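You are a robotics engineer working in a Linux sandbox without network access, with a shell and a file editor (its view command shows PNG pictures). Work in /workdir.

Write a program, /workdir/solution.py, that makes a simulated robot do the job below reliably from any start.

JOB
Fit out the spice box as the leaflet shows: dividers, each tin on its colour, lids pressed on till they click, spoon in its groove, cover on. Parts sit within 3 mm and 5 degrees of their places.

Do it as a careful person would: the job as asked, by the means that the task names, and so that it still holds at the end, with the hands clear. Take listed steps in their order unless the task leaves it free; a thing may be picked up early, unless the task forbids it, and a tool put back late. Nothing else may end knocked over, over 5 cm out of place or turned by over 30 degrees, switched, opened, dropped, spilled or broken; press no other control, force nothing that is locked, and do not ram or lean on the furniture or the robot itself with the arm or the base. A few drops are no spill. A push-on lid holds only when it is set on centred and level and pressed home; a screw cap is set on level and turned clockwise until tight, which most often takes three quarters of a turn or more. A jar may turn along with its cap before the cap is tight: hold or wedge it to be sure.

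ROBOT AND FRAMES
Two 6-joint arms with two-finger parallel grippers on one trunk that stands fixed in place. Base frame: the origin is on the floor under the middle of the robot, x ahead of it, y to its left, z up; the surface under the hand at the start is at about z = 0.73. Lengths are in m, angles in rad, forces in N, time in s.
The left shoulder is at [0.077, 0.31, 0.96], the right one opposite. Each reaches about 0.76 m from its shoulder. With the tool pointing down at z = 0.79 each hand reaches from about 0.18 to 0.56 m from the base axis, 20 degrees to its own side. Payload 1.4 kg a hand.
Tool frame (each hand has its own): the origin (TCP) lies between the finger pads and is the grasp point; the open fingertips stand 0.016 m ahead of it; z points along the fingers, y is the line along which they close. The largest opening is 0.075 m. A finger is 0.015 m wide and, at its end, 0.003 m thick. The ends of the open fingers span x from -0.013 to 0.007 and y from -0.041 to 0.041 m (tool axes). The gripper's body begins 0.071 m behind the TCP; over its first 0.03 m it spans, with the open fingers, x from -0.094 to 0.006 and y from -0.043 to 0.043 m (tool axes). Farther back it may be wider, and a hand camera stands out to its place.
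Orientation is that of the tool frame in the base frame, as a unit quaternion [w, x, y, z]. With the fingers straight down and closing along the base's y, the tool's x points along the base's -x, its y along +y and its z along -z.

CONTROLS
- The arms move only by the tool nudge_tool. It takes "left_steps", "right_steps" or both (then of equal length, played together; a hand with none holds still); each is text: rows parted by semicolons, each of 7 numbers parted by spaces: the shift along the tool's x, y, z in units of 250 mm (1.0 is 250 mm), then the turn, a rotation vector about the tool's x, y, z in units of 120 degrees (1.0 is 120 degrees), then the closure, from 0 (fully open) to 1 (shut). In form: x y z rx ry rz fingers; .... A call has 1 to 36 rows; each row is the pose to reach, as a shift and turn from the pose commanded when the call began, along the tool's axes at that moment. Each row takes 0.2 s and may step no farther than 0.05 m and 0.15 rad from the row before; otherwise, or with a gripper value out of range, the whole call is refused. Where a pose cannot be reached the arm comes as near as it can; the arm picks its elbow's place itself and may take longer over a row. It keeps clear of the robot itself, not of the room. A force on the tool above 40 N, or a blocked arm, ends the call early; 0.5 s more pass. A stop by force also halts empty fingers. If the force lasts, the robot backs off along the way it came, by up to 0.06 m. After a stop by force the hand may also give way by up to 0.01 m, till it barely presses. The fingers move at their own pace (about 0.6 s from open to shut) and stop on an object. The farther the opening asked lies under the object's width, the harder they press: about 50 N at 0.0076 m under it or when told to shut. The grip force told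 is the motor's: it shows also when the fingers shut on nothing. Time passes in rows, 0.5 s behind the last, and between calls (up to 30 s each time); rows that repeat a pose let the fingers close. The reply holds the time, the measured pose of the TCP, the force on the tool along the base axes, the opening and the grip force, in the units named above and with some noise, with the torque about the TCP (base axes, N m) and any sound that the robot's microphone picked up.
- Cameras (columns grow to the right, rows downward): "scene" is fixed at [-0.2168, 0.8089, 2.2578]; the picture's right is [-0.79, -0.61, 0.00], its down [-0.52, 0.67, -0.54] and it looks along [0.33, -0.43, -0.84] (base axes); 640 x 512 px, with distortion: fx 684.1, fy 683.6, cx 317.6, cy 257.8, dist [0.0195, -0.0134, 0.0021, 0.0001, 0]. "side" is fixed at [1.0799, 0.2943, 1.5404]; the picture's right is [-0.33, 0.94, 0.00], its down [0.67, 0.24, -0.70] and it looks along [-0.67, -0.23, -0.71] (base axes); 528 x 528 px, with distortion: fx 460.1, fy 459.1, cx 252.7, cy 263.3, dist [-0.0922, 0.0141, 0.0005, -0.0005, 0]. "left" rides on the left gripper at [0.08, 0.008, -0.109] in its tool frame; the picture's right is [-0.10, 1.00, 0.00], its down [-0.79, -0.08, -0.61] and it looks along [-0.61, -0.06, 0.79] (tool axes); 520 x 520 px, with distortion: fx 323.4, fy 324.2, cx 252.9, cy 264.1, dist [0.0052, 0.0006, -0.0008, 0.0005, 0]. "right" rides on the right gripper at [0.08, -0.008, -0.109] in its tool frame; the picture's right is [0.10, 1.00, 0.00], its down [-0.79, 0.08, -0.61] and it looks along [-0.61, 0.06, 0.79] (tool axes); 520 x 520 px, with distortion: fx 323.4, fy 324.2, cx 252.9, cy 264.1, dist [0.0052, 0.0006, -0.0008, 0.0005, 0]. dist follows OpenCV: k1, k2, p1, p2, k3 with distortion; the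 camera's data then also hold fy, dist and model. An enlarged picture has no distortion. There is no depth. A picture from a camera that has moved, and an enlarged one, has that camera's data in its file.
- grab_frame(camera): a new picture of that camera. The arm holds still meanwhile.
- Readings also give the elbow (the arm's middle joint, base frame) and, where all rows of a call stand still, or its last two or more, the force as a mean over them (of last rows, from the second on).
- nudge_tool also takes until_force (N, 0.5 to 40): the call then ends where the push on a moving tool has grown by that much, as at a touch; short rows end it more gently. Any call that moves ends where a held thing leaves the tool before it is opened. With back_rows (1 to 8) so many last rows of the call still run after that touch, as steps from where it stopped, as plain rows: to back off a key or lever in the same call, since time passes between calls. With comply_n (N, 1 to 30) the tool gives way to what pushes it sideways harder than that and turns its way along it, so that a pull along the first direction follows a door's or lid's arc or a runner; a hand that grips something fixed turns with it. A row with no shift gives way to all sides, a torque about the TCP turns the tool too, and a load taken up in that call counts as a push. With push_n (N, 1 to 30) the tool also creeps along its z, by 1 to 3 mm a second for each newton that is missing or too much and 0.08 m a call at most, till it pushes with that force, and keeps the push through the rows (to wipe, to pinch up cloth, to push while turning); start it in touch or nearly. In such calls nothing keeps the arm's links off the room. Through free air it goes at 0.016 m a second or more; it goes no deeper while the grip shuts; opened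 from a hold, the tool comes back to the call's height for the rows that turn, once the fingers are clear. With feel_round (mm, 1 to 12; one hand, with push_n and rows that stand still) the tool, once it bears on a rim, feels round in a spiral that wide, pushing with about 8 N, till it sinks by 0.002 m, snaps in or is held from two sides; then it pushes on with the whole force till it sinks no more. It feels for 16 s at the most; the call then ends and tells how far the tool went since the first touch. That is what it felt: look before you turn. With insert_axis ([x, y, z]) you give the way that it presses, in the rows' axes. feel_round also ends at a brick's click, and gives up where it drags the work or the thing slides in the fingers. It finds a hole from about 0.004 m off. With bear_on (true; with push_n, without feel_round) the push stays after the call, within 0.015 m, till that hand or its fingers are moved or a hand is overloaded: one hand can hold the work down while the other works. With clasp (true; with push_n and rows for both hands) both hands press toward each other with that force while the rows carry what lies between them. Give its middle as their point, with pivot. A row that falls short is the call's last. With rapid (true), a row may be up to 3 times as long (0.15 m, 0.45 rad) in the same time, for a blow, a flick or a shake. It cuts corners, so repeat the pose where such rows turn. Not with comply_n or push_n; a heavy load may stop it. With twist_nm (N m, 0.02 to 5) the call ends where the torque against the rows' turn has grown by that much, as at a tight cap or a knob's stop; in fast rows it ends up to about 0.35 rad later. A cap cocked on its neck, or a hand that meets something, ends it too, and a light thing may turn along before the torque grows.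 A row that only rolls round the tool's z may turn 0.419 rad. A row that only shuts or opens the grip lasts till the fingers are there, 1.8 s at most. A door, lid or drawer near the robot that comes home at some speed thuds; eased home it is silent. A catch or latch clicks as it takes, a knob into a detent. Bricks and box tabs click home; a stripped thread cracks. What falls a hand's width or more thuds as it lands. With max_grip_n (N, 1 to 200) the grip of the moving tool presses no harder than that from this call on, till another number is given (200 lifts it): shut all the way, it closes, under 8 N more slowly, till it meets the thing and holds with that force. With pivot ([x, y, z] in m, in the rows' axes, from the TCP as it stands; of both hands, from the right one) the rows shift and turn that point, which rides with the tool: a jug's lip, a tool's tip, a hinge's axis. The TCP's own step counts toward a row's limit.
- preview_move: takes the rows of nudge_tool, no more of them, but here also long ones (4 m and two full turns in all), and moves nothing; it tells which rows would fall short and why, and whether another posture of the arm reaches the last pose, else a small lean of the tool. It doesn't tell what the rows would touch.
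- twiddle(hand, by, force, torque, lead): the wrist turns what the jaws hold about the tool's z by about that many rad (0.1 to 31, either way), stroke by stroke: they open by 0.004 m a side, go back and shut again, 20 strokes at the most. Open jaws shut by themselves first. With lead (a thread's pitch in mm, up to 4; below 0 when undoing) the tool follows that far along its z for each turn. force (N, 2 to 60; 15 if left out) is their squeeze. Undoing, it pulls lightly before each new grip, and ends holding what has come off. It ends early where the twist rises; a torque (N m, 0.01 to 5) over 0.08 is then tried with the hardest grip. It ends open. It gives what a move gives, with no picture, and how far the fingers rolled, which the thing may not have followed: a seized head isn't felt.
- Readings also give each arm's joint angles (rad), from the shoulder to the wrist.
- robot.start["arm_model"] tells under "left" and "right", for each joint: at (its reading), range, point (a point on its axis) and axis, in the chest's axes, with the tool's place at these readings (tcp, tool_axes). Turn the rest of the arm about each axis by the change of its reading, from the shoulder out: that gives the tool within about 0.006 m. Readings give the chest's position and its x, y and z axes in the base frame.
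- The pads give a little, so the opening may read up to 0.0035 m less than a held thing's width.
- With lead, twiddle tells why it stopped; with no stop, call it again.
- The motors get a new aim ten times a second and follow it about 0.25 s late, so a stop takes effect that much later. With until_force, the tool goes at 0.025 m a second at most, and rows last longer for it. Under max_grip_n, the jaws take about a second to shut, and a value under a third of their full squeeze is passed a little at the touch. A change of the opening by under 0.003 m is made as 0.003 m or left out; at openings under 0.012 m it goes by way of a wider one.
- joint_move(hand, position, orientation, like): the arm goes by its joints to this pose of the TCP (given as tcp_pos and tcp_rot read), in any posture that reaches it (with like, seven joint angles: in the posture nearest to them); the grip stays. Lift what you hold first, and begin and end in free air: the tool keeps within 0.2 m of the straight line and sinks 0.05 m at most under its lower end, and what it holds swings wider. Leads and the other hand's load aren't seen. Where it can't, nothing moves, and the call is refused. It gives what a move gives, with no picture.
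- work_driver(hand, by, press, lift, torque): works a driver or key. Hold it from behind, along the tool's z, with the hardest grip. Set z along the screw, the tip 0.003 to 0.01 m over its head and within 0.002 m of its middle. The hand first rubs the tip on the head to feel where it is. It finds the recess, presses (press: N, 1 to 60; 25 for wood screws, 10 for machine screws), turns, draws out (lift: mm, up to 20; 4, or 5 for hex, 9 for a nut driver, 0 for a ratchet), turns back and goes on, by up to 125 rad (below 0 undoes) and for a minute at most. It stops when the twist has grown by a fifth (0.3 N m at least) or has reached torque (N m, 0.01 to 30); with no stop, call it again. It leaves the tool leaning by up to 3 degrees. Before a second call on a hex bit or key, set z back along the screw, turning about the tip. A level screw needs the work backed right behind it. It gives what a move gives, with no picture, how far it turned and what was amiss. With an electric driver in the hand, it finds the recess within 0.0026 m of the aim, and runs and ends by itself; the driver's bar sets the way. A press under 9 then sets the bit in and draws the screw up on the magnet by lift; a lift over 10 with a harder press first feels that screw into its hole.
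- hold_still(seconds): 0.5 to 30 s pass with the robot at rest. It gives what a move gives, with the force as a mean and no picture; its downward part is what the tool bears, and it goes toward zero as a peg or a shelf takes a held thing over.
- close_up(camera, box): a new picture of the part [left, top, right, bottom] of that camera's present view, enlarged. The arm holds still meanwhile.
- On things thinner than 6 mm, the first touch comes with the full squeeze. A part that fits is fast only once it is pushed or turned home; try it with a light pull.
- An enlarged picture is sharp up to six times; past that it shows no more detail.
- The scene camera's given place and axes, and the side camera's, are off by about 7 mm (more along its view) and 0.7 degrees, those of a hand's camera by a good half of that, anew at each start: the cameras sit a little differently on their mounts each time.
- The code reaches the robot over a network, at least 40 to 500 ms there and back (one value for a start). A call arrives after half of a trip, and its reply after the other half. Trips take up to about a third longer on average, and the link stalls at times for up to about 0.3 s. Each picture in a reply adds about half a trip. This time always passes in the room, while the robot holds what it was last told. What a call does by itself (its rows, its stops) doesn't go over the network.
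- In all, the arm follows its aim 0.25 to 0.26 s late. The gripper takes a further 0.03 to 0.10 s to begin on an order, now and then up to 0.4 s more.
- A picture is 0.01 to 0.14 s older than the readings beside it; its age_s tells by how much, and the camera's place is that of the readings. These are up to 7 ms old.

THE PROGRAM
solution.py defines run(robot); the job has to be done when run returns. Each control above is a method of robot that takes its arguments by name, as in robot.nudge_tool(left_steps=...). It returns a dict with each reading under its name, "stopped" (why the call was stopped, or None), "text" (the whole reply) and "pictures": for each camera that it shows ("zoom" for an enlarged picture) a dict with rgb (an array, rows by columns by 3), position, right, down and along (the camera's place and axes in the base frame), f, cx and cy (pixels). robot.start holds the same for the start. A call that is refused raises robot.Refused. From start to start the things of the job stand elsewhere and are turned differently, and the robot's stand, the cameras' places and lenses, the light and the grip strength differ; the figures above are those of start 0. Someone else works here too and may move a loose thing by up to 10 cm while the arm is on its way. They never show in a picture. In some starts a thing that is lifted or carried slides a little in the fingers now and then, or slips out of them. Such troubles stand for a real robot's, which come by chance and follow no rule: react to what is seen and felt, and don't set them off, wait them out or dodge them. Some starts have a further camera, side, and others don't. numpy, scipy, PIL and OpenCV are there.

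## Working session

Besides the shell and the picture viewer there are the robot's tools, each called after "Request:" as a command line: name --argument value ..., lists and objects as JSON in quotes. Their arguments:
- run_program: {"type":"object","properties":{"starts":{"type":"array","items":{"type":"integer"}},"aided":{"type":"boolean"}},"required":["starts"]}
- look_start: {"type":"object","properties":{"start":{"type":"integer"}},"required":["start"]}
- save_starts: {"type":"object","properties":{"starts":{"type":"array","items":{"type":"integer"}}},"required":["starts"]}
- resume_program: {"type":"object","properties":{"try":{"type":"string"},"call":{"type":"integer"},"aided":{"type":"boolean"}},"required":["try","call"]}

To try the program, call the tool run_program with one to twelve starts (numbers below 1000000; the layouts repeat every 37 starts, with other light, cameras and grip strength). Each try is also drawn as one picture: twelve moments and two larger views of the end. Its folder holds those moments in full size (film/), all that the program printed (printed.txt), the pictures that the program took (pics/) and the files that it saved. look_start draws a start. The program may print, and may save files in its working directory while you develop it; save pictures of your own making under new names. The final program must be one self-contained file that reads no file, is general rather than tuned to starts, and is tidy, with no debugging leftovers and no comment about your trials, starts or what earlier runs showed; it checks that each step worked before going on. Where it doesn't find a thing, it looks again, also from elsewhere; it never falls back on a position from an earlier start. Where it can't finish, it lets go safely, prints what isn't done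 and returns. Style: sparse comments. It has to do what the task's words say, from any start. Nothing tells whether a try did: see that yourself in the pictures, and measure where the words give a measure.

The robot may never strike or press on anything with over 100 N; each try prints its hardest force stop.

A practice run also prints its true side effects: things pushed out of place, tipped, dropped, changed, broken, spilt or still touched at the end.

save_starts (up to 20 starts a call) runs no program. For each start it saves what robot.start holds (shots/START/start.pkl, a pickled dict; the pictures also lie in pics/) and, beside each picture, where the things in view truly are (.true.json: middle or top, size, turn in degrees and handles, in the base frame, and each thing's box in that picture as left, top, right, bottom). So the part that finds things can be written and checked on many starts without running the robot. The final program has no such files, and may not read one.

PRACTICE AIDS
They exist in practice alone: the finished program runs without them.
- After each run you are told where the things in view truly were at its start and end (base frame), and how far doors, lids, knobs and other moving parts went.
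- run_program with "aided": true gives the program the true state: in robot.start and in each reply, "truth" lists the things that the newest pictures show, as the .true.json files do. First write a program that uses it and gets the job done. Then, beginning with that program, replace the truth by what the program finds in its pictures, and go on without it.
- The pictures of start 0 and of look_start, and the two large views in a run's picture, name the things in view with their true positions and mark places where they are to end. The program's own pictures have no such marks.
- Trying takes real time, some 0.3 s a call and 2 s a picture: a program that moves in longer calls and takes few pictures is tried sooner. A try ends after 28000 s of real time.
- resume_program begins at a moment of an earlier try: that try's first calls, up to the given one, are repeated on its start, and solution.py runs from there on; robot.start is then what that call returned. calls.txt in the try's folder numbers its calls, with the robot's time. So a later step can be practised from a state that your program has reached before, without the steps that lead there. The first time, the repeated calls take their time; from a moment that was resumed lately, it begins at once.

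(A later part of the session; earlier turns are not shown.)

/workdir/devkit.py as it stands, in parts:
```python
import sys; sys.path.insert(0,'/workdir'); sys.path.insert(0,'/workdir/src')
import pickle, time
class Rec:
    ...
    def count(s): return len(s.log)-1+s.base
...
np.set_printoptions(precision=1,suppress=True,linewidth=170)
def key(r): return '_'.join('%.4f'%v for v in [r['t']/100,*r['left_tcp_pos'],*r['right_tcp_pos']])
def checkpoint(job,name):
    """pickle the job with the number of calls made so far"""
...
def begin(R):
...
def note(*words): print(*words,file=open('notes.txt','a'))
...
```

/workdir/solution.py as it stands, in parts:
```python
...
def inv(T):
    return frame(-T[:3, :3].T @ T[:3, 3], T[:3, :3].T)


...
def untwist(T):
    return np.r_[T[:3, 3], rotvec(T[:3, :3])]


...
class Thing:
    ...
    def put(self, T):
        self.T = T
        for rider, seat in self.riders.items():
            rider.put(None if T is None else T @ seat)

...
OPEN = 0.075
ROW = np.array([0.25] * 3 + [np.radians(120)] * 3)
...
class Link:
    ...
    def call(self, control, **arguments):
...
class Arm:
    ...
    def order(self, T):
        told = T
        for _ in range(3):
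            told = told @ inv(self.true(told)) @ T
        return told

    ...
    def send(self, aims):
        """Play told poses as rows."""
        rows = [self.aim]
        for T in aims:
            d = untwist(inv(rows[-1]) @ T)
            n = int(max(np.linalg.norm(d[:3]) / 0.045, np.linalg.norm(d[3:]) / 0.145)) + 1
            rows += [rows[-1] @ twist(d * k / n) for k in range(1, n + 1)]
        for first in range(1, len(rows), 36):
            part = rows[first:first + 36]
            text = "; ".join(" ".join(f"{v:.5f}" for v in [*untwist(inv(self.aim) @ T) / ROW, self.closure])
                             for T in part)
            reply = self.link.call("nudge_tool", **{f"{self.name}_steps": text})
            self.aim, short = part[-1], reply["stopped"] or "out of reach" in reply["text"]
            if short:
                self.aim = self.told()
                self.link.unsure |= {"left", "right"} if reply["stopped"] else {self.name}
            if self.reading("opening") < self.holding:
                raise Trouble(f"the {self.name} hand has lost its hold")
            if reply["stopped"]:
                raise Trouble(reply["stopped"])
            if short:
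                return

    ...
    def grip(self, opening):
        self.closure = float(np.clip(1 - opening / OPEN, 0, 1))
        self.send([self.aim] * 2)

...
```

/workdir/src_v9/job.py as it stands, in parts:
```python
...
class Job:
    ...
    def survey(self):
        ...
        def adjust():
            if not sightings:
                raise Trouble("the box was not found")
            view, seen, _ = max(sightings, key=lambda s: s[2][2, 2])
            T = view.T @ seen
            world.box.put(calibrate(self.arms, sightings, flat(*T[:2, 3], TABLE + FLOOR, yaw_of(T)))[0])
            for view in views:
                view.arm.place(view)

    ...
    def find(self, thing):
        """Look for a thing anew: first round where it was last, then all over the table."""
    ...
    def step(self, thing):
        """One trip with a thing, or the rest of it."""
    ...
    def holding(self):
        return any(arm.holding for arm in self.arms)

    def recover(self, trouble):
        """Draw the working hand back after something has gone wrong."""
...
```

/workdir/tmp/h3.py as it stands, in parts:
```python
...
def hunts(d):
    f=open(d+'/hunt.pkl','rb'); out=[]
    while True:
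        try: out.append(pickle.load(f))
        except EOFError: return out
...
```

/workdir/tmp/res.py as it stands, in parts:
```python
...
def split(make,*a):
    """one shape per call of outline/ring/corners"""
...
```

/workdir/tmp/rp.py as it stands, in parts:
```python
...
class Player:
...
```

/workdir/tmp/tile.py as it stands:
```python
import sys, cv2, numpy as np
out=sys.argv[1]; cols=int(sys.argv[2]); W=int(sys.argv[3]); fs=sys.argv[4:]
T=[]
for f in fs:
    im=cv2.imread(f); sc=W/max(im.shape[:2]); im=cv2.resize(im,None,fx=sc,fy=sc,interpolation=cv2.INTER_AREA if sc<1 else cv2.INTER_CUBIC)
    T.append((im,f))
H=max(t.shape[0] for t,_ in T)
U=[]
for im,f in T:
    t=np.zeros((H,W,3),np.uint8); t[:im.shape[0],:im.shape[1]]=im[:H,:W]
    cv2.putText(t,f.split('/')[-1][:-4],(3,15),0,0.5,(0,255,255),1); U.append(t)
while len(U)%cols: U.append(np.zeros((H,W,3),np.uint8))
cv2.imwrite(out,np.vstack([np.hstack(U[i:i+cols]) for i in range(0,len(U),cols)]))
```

```bash
cd /workdir && cat > tmp/v065.py <<'E'
import numpy as np
D={
154:((473,98,-102),[(531,146),(521,88),(507,30),(474,159),(460,100),(450,42)],(413,110,-102),(472,99)),
155:((422,81,-91),[(472,141),(470,79),(468,20),(411,142),(409,81),(408,22)],(361,83,-91),(421,82)),
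156:((540,115,-85),[(582,181),(587,121),(593,61),(522,175),(529,114),(533,55)],(479,111,-85),(539,116)),
157:((485,140,-93),[(536,197),(533,139),(528,78),(477,201),(473,141),(469,81)],(424,145,-93),(484,141)),
158:((456,161,-90),[(503,221),(505,162),(504,102),(443,220),(445,160),(445,101)],(395,161,-89),(455,162)),
159:((519,82,-82),[(557,148),(566,89),(574,29),(499,141),(506,80),(514,20)],(457,74,-82),(518,82)),
160:((423,184,-173),[(489,146),(429,136),(371,129),(482,205),(422,196),(361,188)],(416,244,-173),(423,185)),
161:((491,130,160),[(532,64),(474,84),(419,105),(552,121),(496,142),(437,162)],(512,187,160),(492,130)),
162:((510,151,-96),[(564,205),(558,146),(552,86),(504,212),(498,152),(493,94)],(449,157,-96),(509,152)),
163:((474,153,-86),[(518,218),(523,159),(528,96),(457,213),(463,153),(469,94)],(414,150,-85),(473,154)),
164:((358,154,-96),[(413,208),(405,149),(400,89),(351,215),(346,155),(340,97)],(298,160,-96),(357,155)),
165:((523,133,174),[(579,79),(518,86),(457,91),(584,138),(525,145),(464,151)],(532,193,174),(524,133)),
}
exec(open('tmp/v062.py').read().split('}\n')[1])
E
./py tmp/v065.py | head -12
cat > tmp/x_div.py <<'E'
import sys; sys.path.insert(0,'/workdir')
from devkit import *
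from job import *
def dropping(J,rng,ks=(2,3,4,4,5,5,6,9)):
    """the next travel with a load lets it fall"""
    plain=Job.travel
    def travel(self,arm,T):
        trip=self.trip
        if not arm.holding: return plain(self,arm,T)
        Job.travel=plain
        def follow(path):
            del arm.follow
            k=min(rng.choice(ks),len(path)-3)
            rows=[arm.order(X) for X in path[:k+1]]; rows+=[rows[-1]]*4
            op=1-(trip.grasp.width+.005)/OPEN
            text='; '.join(' '.join(f'{v:.5f}' for v in [*untwist(inv(arm.aim)@X)/ROW,op if k-2<=i<k+2 else 1]) for i,X in enumerate(rows[:36]))
            try: self.link.call('nudge_tool',**{arm.name+'_steps':text})
            except Trouble: return arm.follow(path)
            arm.aim=rows[:36][-1]; note('DROP',trip.thing.name,k,'c',self.link.robot.count()); arm.grip(0)
        arm.follow=follow
        return plain(self,arm,T)
    Job.travel=travel
@harness
def run(R):
    J=begin(R); W=J.world; rng=np.random.default_rng(int(R.start["left_tcp_pos"][0]*1e4)+1)
    import job; job.SEARCH=[]
    for d in W.dividers:
        dropping(J,rng)
        for _ in range(2):
            try: J.step(d)
            except Trouble as t:
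                note('TROUBLE',t); J.recover(t)
                if 'lost its' in str(t): break
        if d.done or J.holding(): continue
        checkpoint(J,'D')
        try: J.find(d)
        except Trouble as t: note('not found')
        tr=[t for t in J.link.last.get('truth',[]) if 'divider' in t['name']]
        note('truth',tr)
        d.put(None); d.done=True
E
cp tmp/x_div.py solution.py
```

```text
154 [1.8, 0.8, 1.0, 0.1, 1.6, 1.0] spoon 0.9 0 cover 1.4
155 [1.1, 1.2, 1.2, 0.9, 1.3, 1.4] spoon 1.0 0 cover 1.4
156 [2.2, 2.1, 1.6, 1.6, 0.7, 1.0] spoon 1.4 0 cover 1.4
157 [0.5, 1.5, 2.1, 0.8, 0.5, 1.2] spoon 1.9 0 cover 1.4
158 [1.2, 1.2, 1.0, 1.6, 1.2, 0.8] spoon 0.2 1 cover 1.4
159 [1.4, 0.8, 1.2, 1.2, 1.4, 2.0] spoon 1.9 0 cover 1.0
160 [2.6, 0.2, 1.7, 2.2, 0.5, 1.1] spoon 0.5 0 cover 1.0
161 [1.1, 0.8, 0.9, 0.8, 1.4, 1.7] spoon 0.2 0 cover 1.0
162 [0.7, 0.0, 0.4, 0.6, 0.4, 1.7] spoon 0.7 0 cover 1.4
163 [1.8, 2.8, 1.8, 1.5, 1.1, 3.0] spoon 1.4 1 cover 1.4
164 [1.0, 1.0, 0.4, 1.6, 0.4, 1.4] spoon 0.5 0 cover 1.4
165 [1.4, 1.0, 1.3, 0.4, 0.8, 0.6] spoon 2.7 0 cover 1.0
```

Request:
run_program --starts '[3,10,17,22,28,32]' --aided true

```text
start 3: the program ran to its end; ended at 160 s after 81 calls; force stops 0; side effects: none; picture: runs/066_start3/film.png
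truly, at the start (base frame, m): spice box middle [0.477, 0.09, 0.749], turned -90.0 degrees; long divider middle [0.389, 0.352, 0.749], turned -81.0 degrees; short divider middle [0.356, 0.347, 0.749], turned -81.0 degrees; short divider middle [0.322, 0.342, 0.749], turned -81.0 degrees; cardamom tin middle [0.448, -0.384, 0.751], turned -5.0 degrees; ginger tin middle [0.326, -0.01, 0.751], turned -125.0 degrees; cinnamon tin middle [0.435, -0.19, 0.751], turned 177.0 degrees; cloves tin middle [0.312, -0.254, 0.751], turned -123.0 degrees; pepper tin middle [0.381, -0.107, 0.751], turned -37.0 degrees; fennel tin middle [0.463, -0.259, 0.751], turned 92.0 degrees; steel spice spoon middle [0.486, -0.057, 0.733], turned 163.0 degrees; spice box cover middle [0.551, 0.431, 0.768], turned -178.0 degrees; tin lid middle [0.338, -0.38, 0.742], turned -9.0 degrees; tin lid middle [0.54, -0.2, 0.742], turned -116.0 degrees; tin lid middle [0.532, -0.352, 0.742], turned -12.0 degrees; tin lid middle [0.599, -0.091, 0.742], turned -86.0 degrees
truly, at the end (base frame, m): spice box middle [0.477, 0.09, 0.749], turned -90.0 degrees; long divider middle [0.409, 0.356, 0.743], turned -81.0 degrees; short divider middle [0.367, 0.35, 0.758], turned -82.0 degrees; short divider middle [0.338, 0.345, 0.758], turned -82.0 degrees; cardamom tin middle [0.448, -0.384, 0.751], turned -5.0 degrees; ginger tin middle [0.326, -0.01, 0.751], turned -125.0 degrees; cinnamon tin middle [0.435, -0.19, 0.751], turned 177.0 degrees; cloves tin middle [0.312, -0.254, 0.751], turned -123.0 degrees; pepper tin middle [0.381, -0.107, 0.751], turned -37.0 degrees; fennel tin middle [0.463, -0.259, 0.751], turned 92.0 degrees; steel spice spoon middle [0.486, -0.057, 0.733], turned 163.0 degrees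; spice box cover middle [0.551, 0.431, 0.768], turned -178.0 degrees; tin lid middle [0.338, -0.38, 0.742], turned -9.0 degrees; tin lid middle [0.54, -0.2, 0.742], turned -116.0 degrees; tin lid middle [0.532, -0.352, 0.742], turned -12.0 degrees; tin lid middle [0.599, -0.091, 0.742], turned -86.0 degrees
S@41 D@50 D@64 D@77

start 10: the program ran to its end; ended at 179 s after 83 calls; force stops 0; side effects: none; picture: runs/066_start10/film.png
truly, at the start (base frame, m): spice box middle [0.456, 0.161, 0.749], turned -90.0 degrees; long divider middle [0.377, 0.395, 0.749], turned -95.0 degrees; short divider middle [0.343, 0.398, 0.749], turned -95.0 degrees; short divider middle [0.309, 0.401, 0.749], turned -95.0 degrees; cardamom tin middle [0.331, -0.12, 0.751], turned -104.0 degrees; ginger tin middle [0.613, -0.029, 0.751], turned 88.0 degrees; cinnamon tin middle [0.33, -0.236, 0.751], turned -170.0 degrees; cloves tin middle [0.575, -0.109, 0.751], turned 17.0 degrees; pepper tin middle [0.375, -0.02, 0.751], turned -75.0 degrees; fennel tin middle [0.319, 0.268, 0.751], turned 7.0 degrees; steel spice spoon middle [0.328, 0.104, 0.742], turned -101.0 degrees; spice box cover middle [0.521, 0.435, 0.768], turned -95.0 degrees; tin lid middle [0.544, -0.017, 0.742], turned -83.0 degrees; tin lid middle [0.422, -0.156, 0.742], turned -81.0 degrees; tin lid middle [0.493, -0.263, 0.742], turned -44.0 degrees; tin lid middle [0.607, 0.232, 0.742], turned -168.0 degrees
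truly, at the end (base frame, m): spice box middle [0.456, 0.161, 0.749], turned -90.0 degrees; long divider middle [0.39, 0.4, 0.758], turned -95.0 degrees; short divider middle [0.357, 0.404, 0.758], turned -95.0 degrees; short divider middle [0.323, 0.408, 0.758], turned -95.0 degrees; cardamom tin middle [0.331, -0.12, 0.751], turned -104.0 degrees; ginger tin middle [0.613, -0.029, 0.751], turned 88.0 degrees; cinnamon tin middle [0.33, -0.236, 0.751], turned -170.0 degrees; cloves tin middle [0.575, -0.109, 0.751], turned 17.0 degrees; pepper tin middle [0.375, -0.02, 0.751], turned -75.0 degrees; fennel tin middle [0.319, 0.268, 0.751], turned 7.0 degrees; steel spice spoon middle [0.328, 0.104, 0.742], turned -101.0 degrees; spice box cover middle [0.521, 0.435, 0.768], turned -95.0 degrees; tin lid middle [0.544, -0.017, 0.742], turned -83.0 degrees; tin lid middle [0.422, -0.156, 0.742], turned -81.0 degrees; tin lid middle [0.493, -0.263, 0.742], turned -44.0 degrees; tin lid middle [0.607, 0.232, 0.742], turned -168.0 degrees
S@41 D@51 D@66 D@79

start 17: the program ran to its end; ended at 168 s after 80 calls; force stops 0; side effects: none; picture: runs/066_start17/film.png
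truly, at the start (base frame, m): spice box middle [0.523, 0.133, 0.749], turned 174.0 degrees; long divider middle [0.402, 0.412, 0.749], turned -77.0 degrees; short divider middle [0.369, 0.404, 0.749], turned -77.0 degrees; short divider middle [0.336, 0.397, 0.749], turned -77.0 degrees; cardamom tin middle [0.444, -0.283, 0.751], turned 58.0 degrees; ginger tin middle [0.372, 0.0, 0.751], turned -82.0 degrees; cinnamon tin middle [0.542, -0.343, 0.751], turned -34.0 degrees; cloves tin middle [0.338, -0.312, 0.751], turned -158.0 degrees; pepper tin middle [0.322, -0.112, 0.751], turned -141.0 degrees; fennel tin middle [0.347, -0.191, 0.751], turned 69.0 degrees; steel spice spoon middle [0.359, 0.209, 0.739], turned 53.0 degrees; spice box cover middle [0.536, 0.421, 0.768], turned -91.0 degrees; tin lid middle [0.581, -0.033, 0.742], turned 45.0 degrees; tin lid middle [0.459, -0.014, 0.742], turned 75.0 degrees; tin lid middle [0.67, -0.247, 0.742], turned 56.0 degrees; tin lid middle [0.703, -0.128, 0.742], turned 76.0 degrees
truly, at the end (base frame, m): spice box middle [0.523, 0.133, 0.749], turned 174.0 degrees; long divider middle [0.434, 0.352, 0.743], turned -97.0 degrees; short divider middle [0.385, 0.411, 0.758], turned -77.0 degrees; short divider middle [0.339, 0.398, 0.749], turned -78.0 degrees; cardamom tin middle [0.444, -0.283, 0.751], turned 58.0 degrees; ginger tin middle [0.372, 0.0, 0.751], turned -82.0 degrees; cinnamon tin middle [0.542, -0.343, 0.751], turned -34.0 degrees; cloves tin middle [0.338, -0.312, 0.751], turned -158.0 degrees; pepper tin middle [0.322, -0.112, 0.751], turned -141.0 degrees; fennel tin middle [0.347, -0.191, 0.751], turned 69.0 degrees; steel spice spoon middle [0.359, 0.209, 0.739], turned 53.0 degrees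; spice box cover middle [0.536, 0.421, 0.768], turned -91.0 degrees; tin lid middle [0.581, -0.033, 0.742], turned 45.0 degrees; tin lid middle [0.459, -0.014, 0.742], turned 75.0 degrees; tin lid middle [0.67, -0.247, 0.742], turned 56.0 degrees; tin lid middle [0.703, -0.128, 0.742], turned 76.0 degrees
S@41 D@50 D@63 D@76

start 22: the program ran to its end; ended at 180 s after 80 calls; force stops 0; side effects: none; picture: runs/066_start22/film.png
truly, at the start (base frame, m): spice box middle [0.427, 0.14, 0.749], turned -90.0 degrees; long divider middle [0.313, 0.359, 0.749], turned -87.0 degrees; short divider middle [0.279, 0.358, 0.749], turned -87.0 degrees; short divider middle [0.245, 0.356, 0.749], turned -87.0 degrees; cardamom tin middle [0.283, 0.0, 0.751], turned -89.0 degrees; ginger tin middle [0.554, 0.107, 0.751], turned 87.0 degrees; cinnamon tin middle [0.286, -0.317, 0.751], turned -79.0 degrees; cloves tin middle [0.535, -0.212, 0.751], turned 85.0 degrees; pepper tin middle [0.275, -0.128, 0.751], turned 87.0 degrees; fennel tin middle [0.397, -0.058, 0.751], turned -36.0 degrees; steel spice spoon middle [0.263, 0.232, 0.733], turned 169.0 degrees; spice box cover middle [0.473, 0.459, 0.768], turned -96.0 degrees; tin lid middle [0.368, -0.147, 0.742], turned 57.0 degrees; tin lid middle [0.5, -0.125, 0.742], turned -13.0 degrees; tin lid middle [0.45, -0.215, 0.742], turned -79.0 degrees; tin lid middle [0.499, -0.022, 0.742], turned -12.0 degrees
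truly, at the end (base frame, m): spice box middle [0.427, 0.14, 0.749], turned -90.0 degrees; long divider middle [0.34, 0.365, 0.74], turned -87.0 degrees; short divider middle [0.293, 0.363, 0.758], turned -87.0 degrees; short divider middle [0.264, 0.363, 0.758], turned -88.0 degrees; cardamom tin middle [0.283, 0.0, 0.751], turned -89.0 degrees; ginger tin middle [0.554, 0.107, 0.751], turned 87.0 degrees; cinnamon tin middle [0.286, -0.317, 0.751], turned -79.0 degrees; cloves tin middle [0.535, -0.212, 0.751], turned 85.0 degrees; pepper tin middle [0.275, -0.128, 0.751], turned 87.0 degrees; fennel tin middle [0.397, -0.058, 0.751], turned -36.0 degrees; steel spice spoon middle [0.263, 0.232, 0.733], turned 169.0 degrees; spice box cover middle [0.473, 0.459, 0.768], turned -96.0 degrees; tin lid middle [0.368, -0.147, 0.742], turned 57.0 degrees; tin lid middle [0.5, -0.125, 0.742], turned -13.0 degrees; tin lid middle [0.45, -0.215, 0.742], turned -79.0 degrees; tin lid middle [0.499, -0.022, 0.742], turned -12.0 degrees
S@41 D@50 D@63 D@76

start 28: the program ran to its end; ended at 157 s after 82 calls; force stops 0; side effects: none; picture: runs/066_start28/film.png
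truly, at the start (base frame, m): spice box middle [0.358, 0.148, 0.749], turned -87.0 degrees; long divider middle [0.276, 0.411, 0.749], turned -103.0 degrees; short divider middle [0.243, 0.418, 0.749], turned -103.0 degrees; short divider middle [0.21, 0.426, 0.749], turned -103.0 degrees; cardamom tin middle [0.332, -0.132, 0.751], turned -85.0 degrees; ginger tin middle [0.207, 0.035, 0.751], turned 82.0 degrees; cinnamon tin middle [0.202, -0.282, 0.751], turned 170.0 degrees; cloves tin middle [0.214, -0.053, 0.751], turned -76.0 degrees; pepper tin middle [0.331, -0.045, 0.751], turned 165.0 degrees; fennel tin middle [0.291, -0.255, 0.751], turned -85.0 degrees; steel spice spoon middle [0.526, 0.165, 0.733], turned 91.0 degrees; spice box cover middle [0.422, 0.387, 0.768], turned -87.0 degrees; tin lid middle [0.512, -0.253, 0.742], turned 45.0 degrees; tin lid middle [0.407, -0.15, 0.742], turned -100.0 degrees; tin lid middle [0.24, -0.183, 0.742], turned -165.0 degrees; tin lid middle [0.65, -0.106, 0.742], turned -62.0 degrees
truly, at the end (base frame, m): spice box middle [0.358, 0.148, 0.749], turned -87.0 degrees; long divider middle [0.29, 0.419, 0.758], turned -102.0 degrees; short divider middle [0.255, 0.43, 0.758], turned -102.0 degrees; short divider middle [0.238, 0.447, 0.746], turned -103.0 degrees; cardamom tin middle [0.332, -0.132, 0.751], turned -85.0 degrees; ginger tin middle [0.207, 0.035, 0.751], turned 82.0 degrees; cinnamon tin middle [0.202, -0.282, 0.751], turned 170.0 degrees; cloves tin middle [0.214, -0.053, 0.751], turned -76.0 degrees; pepper tin middle [0.331, -0.045, 0.751], turned 165.0 degrees; fennel tin middle [0.291, -0.255, 0.751], turned -85.0 degrees; steel spice spoon middle [0.526, 0.165, 0.733], turned 91.0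 degrees; spice box cover middle [0.422, 0.387, 0.768], turned -87.0 degrees; tin lid middle [0.512, -0.253, 0.742], turned 45.0 degrees; tin lid middle [0.407, -0.15, 0.742], turned -100.0 degrees; tin lid middle [0.24, -0.183, 0.742], turned -165.0 degrees; tin lid middle [0.65, -0.106, 0.742], turned -62.0 degrees
S@41 D@50 D@63 D@78

start 32: the program ran to its end; ended at 164 s after 81 calls; force stops 0; side effects: none; picture: runs/066_start32/film.png
truly, at the start (base frame, m): spice box middle [0.508, 0.171, 0.749], turned 4.0 degrees; long divider middle [0.37, 0.404, 0.749], turned -92.0 degrees; short divider middle [0.336, 0.404, 0.749], turned -92.0 degrees; short divider middle [0.302, 0.405, 0.749], turned -92.0 degrees; cardamom tin middle [0.388, -0.111, 0.751], turned 45.0 degrees; ginger tin middle [0.416, -0.006, 0.751], turned -42.0 degrees; cinnamon tin middle [0.295, -0.051, 0.751], turned 93.0 degrees; cloves tin middle [0.422, -0.304, 0.751], turned -139.0 degrees; pepper tin middle [0.518, -0.048, 0.751], turned -84.0 degrees; fennel tin middle [0.329, 0.043, 0.751], turned -77.0 degrees; steel spice spoon middle [0.338, 0.247, 0.744], turned -138.0 degrees; spice box cover middle [0.534, 0.446, 0.768], turned 94.0 degrees; tin lid middle [0.529, -0.293, 0.742], turned -28.0 degrees; tin lid middle [0.725, -0.214, 0.742], turned 64.0 degrees; tin lid middle [0.338, -0.226, 0.742], turned -45.0 degrees; tin lid middle [0.595, -0.042, 0.742], turned -100.0 degrees
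truly, at the end (base frame, m): spice box middle [0.508, 0.171, 0.749], turned 4.0 degrees; long divider middle [0.399, 0.409, 0.732], turned -92.0 degrees; short divider middle [0.457, 0.326, 0.743], turned -52.0 degrees; short divider middle [0.303, 0.412, 0.747], turned -88.0 degrees; cardamom tin middle [0.388, -0.111, 0.751], turned 45.0 degrees; ginger tin middle [0.416, -0.006, 0.751], turned -42.0 degrees; cinnamon tin middle [0.295, -0.051, 0.751], turned 93.0 degrees; cloves tin middle [0.422, -0.304, 0.751], turned -139.0 degrees; pepper tin middle [0.518, -0.048, 0.751], turned -84.0 degrees; fennel tin middle [0.329, 0.043, 0.751], turned -77.0 degrees; steel spice spoon middle [0.338, 0.247, 0.744], turned -138.0 degrees; spice box cover middle [0.534, 0.446, 0.768], turned 94.0 degrees; tin lid middle [0.529, -0.293, 0.742], turned -28.0 degrees; tin lid middle [0.725, -0.214, 0.742], turned 64.0 degrees; tin lid middle [0.338, -0.226, 0.742], turned -45.0 degrees; tin lid middle [0.595, -0.042, 0.742], turned -100.0 degrees
S@41 D@50 D@63 D@77
```

```bash
cd /workdir && cp final.py solution.py; grep -h -E "DROP|find|not found" runs/066*/notes.txt | cut -c1-120 | tr '\n' ';'; grep -h truth runs/066_start3/notes.txt | tail -1 | cut -c1-900; ./py tmp/tile.py tmp/a.png 5 320 $(for d in runs/066*; do ./py - $d <<'E'
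import sys; sys.path.insert(0,'/workdir')
from tmp.h3 import *
d=sys.argv[1]; P=Player(d)
for c,k,centre,last,vs,Ts in hunts(d):
    idx=[i for i in sorted(P.pic) if i+P.base<=c and P.L[i][0]=='grab_frame'][-1]; print(P.pic[idx] if str(P.pic[idx]).endswith('png') else str(P.pic[idx])+'.png')
E
done)
```

```text
DROP long divider 5 c 49; find long divider 0 2 0.00 0.00 False c 55;not found;DROP short divider 4 c 64; find short divider 0 2 0.00 0.00 False c 70;not found;DROP short divider 4 c 77; find short divider 0 2 0.00 0.00 False c 83;not found;DROP long divider 9 c 48; find long divider 0 2 0.00 0.00 False c 54;not found;DROP short divider 6 c 61; find short divider 0 2 0.00 0.00 False c 67;not found;DROP short divider 3 c 74; find short divider 0 2 0.00 0.00 False c 80;not found;DROP long divider 5 c 48; find long divider 0 2 0.00 0.00 False c 54;not found;DROP short divider 3 c 61; find short divider 0 2 0.00 0.00 False c 67;not found;DROP short divider 6 c 74; find short divider 0 2 0.00 0.00 False c 80;not found;DROP long divider 4 c 48; find long divider 0 2 0.00 0.00 False c 54;not found;DROP short divider 5 c 61; find short divider 0 2 0.00 0.00 False c 67;not found;DROP short divider 6 c 76; find short divider 0 2 0.00 0.00 False c 82;not found;DROP long divider 6 c 48; find long divider 0 2 0.00 0.00 False c 54;not found;DROP short divider 5 c 62; find short divider 0 2 0.00 0.00 False c 68;not found;DROP short divider 6 c 75; find short divider 0 2 0.00 0.00 False c 81;not found;DROP long divider 6 c 48; find long divider 0 2 0.00 0.00 False c 54;not found;DROP short divider 9 c 61; find short divider 0 2 0.00 0.00 False c 67;not found;DROP short divider 4 c 75; find short divider 0 2 0.00 0.00 False c 81;not found;truth [{'name': 'long divider', 'centre':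 [0.409, 0.356, 0.743], 'size': [0.18, 0.005, 0.026], 'yaw': -81.0, 'tilt': 0, 'foot_top_z': [0.73, 0.756]}, {'name': 'short divider', 'centre': [0.367, 0.35, 0.758], 'size': [0.12, 0.005, 0.026], 'yaw': -82.0, 'tilt': 0, 'foot_top_z': [0.745, 0.771]}, {'name': 'short divider', 'centre': [0.338, 0.345, 0.758], 'size': [0.12, 0.005, 0.026], 'yaw': -82.0, 'tilt': 0, 'foot_top_z': [0.745, 0.771]}]
```

View /workdir/tmp/a.png

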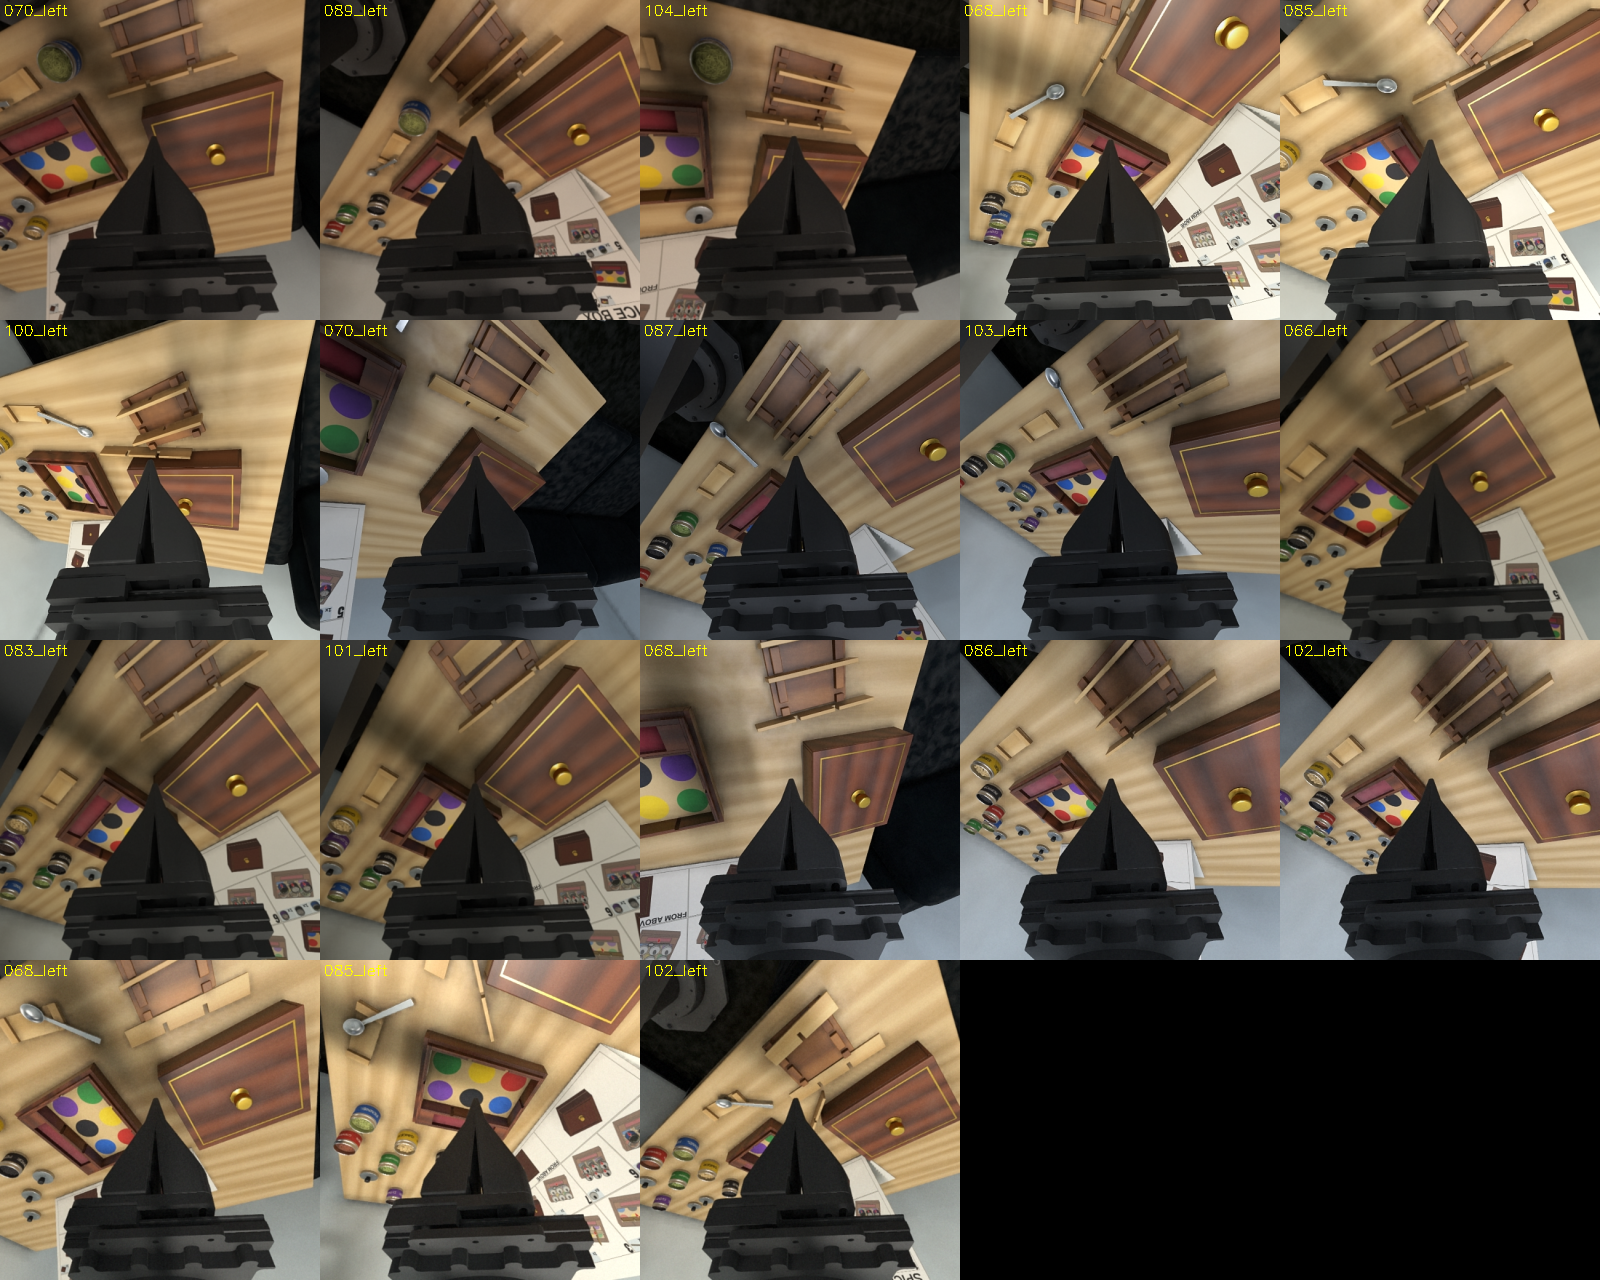

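```bash
cd /workdir && cat src/tones.py | cut -c1-200 | head -70; grep -n "def likeness" -A16 src/find.py; grep -n "class View" -A62 src/core.py
```

```text
from core import *  #dev

# Log colour of each material: red less green, blue less green, green less the table's; then their spreads.
MATERIALS = {
    "table": (0.16, -0.29, 0.0, 0.06, 0.09, 0.6),
    "red": (0.9, -0.1, -0.9, 0.28, 0.15, 0.6),
    "yellow": (0.19, -1.15, -0.1, 0.12, 0.35, 0.7),
    "green": (-0.55, -0.53, -0.3, 0.3, 0.2, 0.6),
    "blue": (-0.33, 0.45, -0.55, 0.25, 0.25, 0.6),
    "purple": (0.35, 0.52, -0.75, 0.18, 0.28, 0.6),
    "black": (0.02, -0.01, -1.0, 0.09, 0.12, 0.5),
    "felt": (0.9, 0.2, -1.1, 0.3, 0.15, 0.6),
    "brown": (0.36, -0.17, -0.75, 0.15, 0.1, 0.45),
    "steel": (-0.02, 0.0, 0.05, 0.08, 0.1, 0.5),
    "paper": (0.01, -0.03, 0.1, 0.07, 0.1, 0.5),
    "knob": (0.0, 0.0, -0.85, 0.1, 0.12, 0.3),
    "brass": (0.18, -0.75, 0.0, 0.15, 0.25, 0.7),
    "mirror": (0.16, -0.29, -0.5, 0.05, 0.08, 0.25),
    "cinnamon": (0.45, -0.26, -0.68, 0.08, 0.08, 0.35),
    "ginger": (0.18, -0.38, -0.08, 0.05, 0.06, 0.35),
    "seeds": (-0.05, -0.5, -0.18, 0.09, 0.09, 0.45),
    "pepper": (0.05, -0.02, -1.12, 0.06, 0.07, 0.35),
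    "cloves": (0.21, -0.07, -1.05, 0.06, 0.07, 0.35),
}
FILLINGS = {"red": "cinnamon", "yellow": "ginger", "green": "seeds", "blue": "seeds", "black": "pepper",
            "purple": "cloves"}
MATERIALS.update({"shaded " + m: np.add(MATERIALS[m], (0, 0.03, -0.4, 0.02, 0.03, 0.25)) for m in FILLINGS.values()})


def tones(view):
    """Log colours with the camera's cast and exposure taken out, judged by the table's wood."""
    logs = np.log(cv2.GaussianBlur(view.img, (0, 0), 0.8) + 10)
    out = np.dstack([logs[..., 0] - logs[..., 1], logs[..., 2] - logs[..., 1], logs[..., 1]])
    some = out[::4, ::4][(view.blocked[::4, ::4] == 0) & (view.img[::4, ::4].max(2) < 250)]
    some, wood = some[some[:, 2] > np.log(70)], np.array([0.16, -0.29, np.log(140)])
    found = wood
    for radius in (0.2, 0.12, 0.1):
        near = some[np.linalg.norm(some[:, :2] - found[:2], axis=1) < radius]
        found = np.median(near, 0) if len(near) > 150 else found
    return (out - found + [*wood[:2], 0]).astype(np.float32)


def likeness(view, material, pixels):
    """How like a material these pixels are; the table is bare where it shows no edges."""
    if view.tones is None:
        colours = tones(view)
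        light = cv2.GaussianBlur(colours[..., 2], (0, 0), 1.2)
        edges = cv2.dilate(np.abs(light - cv2.GaussianBlur(light, (0, 0), 3)), np.ones((5, 5), np.uint8))
        view.tones = np.dstack([colours, edges]).reshape(-1, 4).astype(np.float16)
    seen = view.tones[pixels].astype(np.float32)
    m = np.array(MATERIALS["table" if material == "bare" else material], np.float32)
    like = 1 / (1 + (np.sum(((seen[:, :3] - m[:3]) / m[3:]) ** 2, 1) / 2) ** 3)
    return like / (1 + (seen[:, 3] / 0.05) ** 4) if material == "bare" else like
87:class View:
88-    """A picture with its lens and the camera's pose T in the base frame."""
89-
90-    def __init__(self, pic):
91-        self.rgb = np.asarray(pic["rgb"])
92-        self.img = self.rgb.astype(np.float32)
93-        self.h, self.w = self.rgb.shape[:2]
94-        self.f = np.array([pic["f"], pic.get("fy", pic["f"])], float)
95-        self.c = np.array([pic["cx"], pic["cy"]], float)
96-        self.dist = np.array(pic.get("dist", np.zeros(5)), float)
97-        axes = np.column_stack([pic["right"], pic["down"], pic["along"]])
98-        self.told = frame(pic["position"], orthonormal(axes))
99-        self.T = self.told
100-        self.blocked = np.zeros((self.h, self.w), np.uint8)
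101-        self.tones = None
102-
103-    def pixels(self, Pc):
104-        """Pixels of points given in the camera's frame."""
105-        xy = Pc[..., :2] / np.maximum(Pc[..., 2:], 1e-4)
106-        if self.dist.any():
107-            k1, k2, p1, p2, k3 = self.dist
108-            x, y = xy[..., 0], xy[..., 1]
109-            r2 = np.minimum(x * x + y * y, 2.0)
110-            s = 1 + r2 * (k1 + r2 * (k2 + r2 * k3))
111-            xy = np.stack([x * s + 2 * p1 * x * y + p2 * (r2 + 2 * x * x),
112-                           y * s + p1 * (r2 + 2 * y * y) + 2 * p2 * x * y], -1)
113-        return xy * self.f + self.c
114-
115-    def project(self, P):
116-        return self.pixels(apply(inv(self.T), P))
117-
118-    def bearings(self, uv):
119-        uv = np.asarray(uv, float)
120-        xy = (uv - self.c) / self.f
121-        for _ in range(6 if self.dist.any() else 0):
122-            xy = xy + (uv - self.pixels(np.concatenate([xy, np.ones_like(xy[..., :1])], -1))) / self.f
123-        return np.concatenate([xy, np.ones_like(xy[..., :1])], -1)
124-
125-    def on_plane(self, uv, z):
126-        d = self.bearings(uv) @ self.T[:3, :3].T
127-        return self.T[:3, 3] + d * (z - self.T[2, 3]) / np.minimum(d[..., 2:], -1e-3)
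128-
129-    def clear(self, uv):
130-        """Which pixels lie in the picture and not behind the gripper."""
131-        u, v = np.clip(uv[..., 0], 0, self.w - 1).astype(int), np.clip(uv[..., 1], 0, self.h - 1).astype(int)
132-        return (u > 1) & (u < self.w - 3) & (v > 1) & (v < self.h - 3) & (self.blocked[v, u] == 0)
133-
134-    def block(self, P, margin):
135-        """Mark the hull of these points as hidden."""
136-        P = apply(inv(self.T), P)
137-        P = P[P[:, 2] > 0.03 * np.hypot(P[:, 0], P[:, 1])]
138-        if len(P):
139-            hull = cv2.convexHull((P[:, :2] / P[:, 2:] * self.f + self.c).astype(np.int32))
140-            cv2.fillConvexPoly(self.blocked, hull, 1)
141-            cv2.polylines(self.blocked, [hull], True, 1, int(self.f[0] * margin))
142-
143-    def sample(self, uv, img=None):
144-        img = self.img if img is None else img
145-        uv = np.asarray(uv, np.float32)
146-        n = uv.size // 2
147-        grid = np.zeros((max(1, -(-n // 1024)) * 1024, 2), np.float32)
148-        grid[:n] = uv.reshape(-1, 2)
149-        out = cv2.remap(img, grid.reshape(-1, 1024, 2), None, cv2.INTER_LINEAR, borderMode=cv2.BORDER_REPLICATE)
```

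```bash
cd /workdir && cp -r src src_v10 && cat tmp/ed.py && cat tmp/h1.py | head -40 && grep -n "def bars" -A6 src/*.py && grep -n "def patch" -A6 src/*.py && grep -n "def upright" -A10 src/core.py && ./py -c "import cv2;print(cv2.__version__, hasattr(cv2,'createLineSegmentDetector'))"; sed -n 1,14p src/core.py
```

```text
def sub(f,a,b,n=1):
    f='/workdir/src/'+f; s=open(f).read(); assert a in s,(f,a); open(f,'w').write(s.replace(a,b,n))
def between(f,a,b,new):
    f='/workdir/src/'+f; s=open(f).read(); i=s.index(a); j=s.index(b,i) if b else len(s); open(f,'w').write(s[:i]+new+s[j:])
from tmp.rp import *; from tmp.ck import at
import sys
NAMES=dict(red='cinnamon',yellow='ginger',green='cardamom',blue='fennel',black='pepper',purple='cloves')
def views_at(J,run,c,n=2):
    P=Player(glob.glob(f'/workdir/runs/{run}*')[0]); out=[]
    for i in sorted(P.pic):
        if i+P.base<=c and P.L[i][0]=='grab_frame': out.append(i)
    V=[]
    for i in out[-n:]:
        v=View(loadpic(P.pic[i])); a=J.arms[P.L[i][1]['camera']=='right']; a.skew=np.eye(4); v.arm=a; v.opening=0; a.place(v); V.append(v)
    return V,P.L[out[-1]][2].get('truth')
if __name__=='__main__':
  os.chdir('/workdir/tmp')
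  for run,ck,name,c in [a.split(',') for a in sys.argv[1:]]:
    J=at(run,ck); W=J.world; th=[t for t in W.parts if t.name.startswith(name)][0]; V,tr=views_at(J,run,int(c)); W.take(th); th.last=None
    tt=[t for t in tr if NAMES.get(name,name) in t['name']][0]; print(run,tt['centre'],tt['yaw'],tt['tilt']); W.tried=[]; t0=time.time()
    print(W.hunt(th,V,np.array(tt['centre'])+[.03,-.02,0]),th.astray,'%.1fs'%(time.time()-t0))
    for score, worth, gap, T, fits in W.tried: print("   guess %.2f %.2f gap %.0f" % (score, worth, gap * 1e3), apply(T,[0,0,.021 if th.kind=='tin' else .003]) * 1e3, "tilt %.0f yaw %.0f" % (np.degrees(np.arccos(T[2, 2])),np.degrees(yaw_of(T))), *["%.2f/%d" % (f.support, f.count) for f in fits])
src/find.py:76:def bars(half, ys, step=0.008):
src/find.py-77-    return np.vstack([patch(-half, half, y, y, step) for y in ys])
src/find.py-78-
src/find.py-79-
src/find.py-80-def border(x, y, step):
src/find.py-81-    return np.vstack([bars(x, (-y, y), step), bars(y, (-x, x), step)[:, ::-1]])
src/find.py-82-
src/find.py:6:def patch(x0, x1, y0, y1, step):
src/find.py-7-    return lattice((x0, y0), (x1, y1), step)
src/find.py-8-
src/find.py-9-
src/find.py-10-def disc(r1, step, r0=0.0):
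src/find.py-11-    P = patch(-r1, r1, -r1, r1, step)
src/find.py-12-    return P[(np.hypot(*P.T) <= r1 * 1.01) & (np.hypot(*P.T) >= r0)]
68:def upright(T, pitched=False):
69-    """T without its tilt, or with no other tilt than that of its x axis."""
70-    return flat(*T[:3, 3], yaw_of(T)) @ frame(R=rot([0, -np.arcsin(T[2, 0]) * pitched, 0]))
71-
72-
73-def orthonormal(R):
74-    U, _, Vt = np.linalg.svd(R)
75-    return U @ Vt
76-
77-
78-def from_quat(q):
4.12.0 True
import contextlib
import copy
import functools
import itertools

import cv2
import numpy as np
from scipy.optimize import linear_sum_assignment
from scipy.spatial import cKDTree
from scipy.spatial.transform import Rotation

UP = np.array([0.0, 0.0, 1.0])
```

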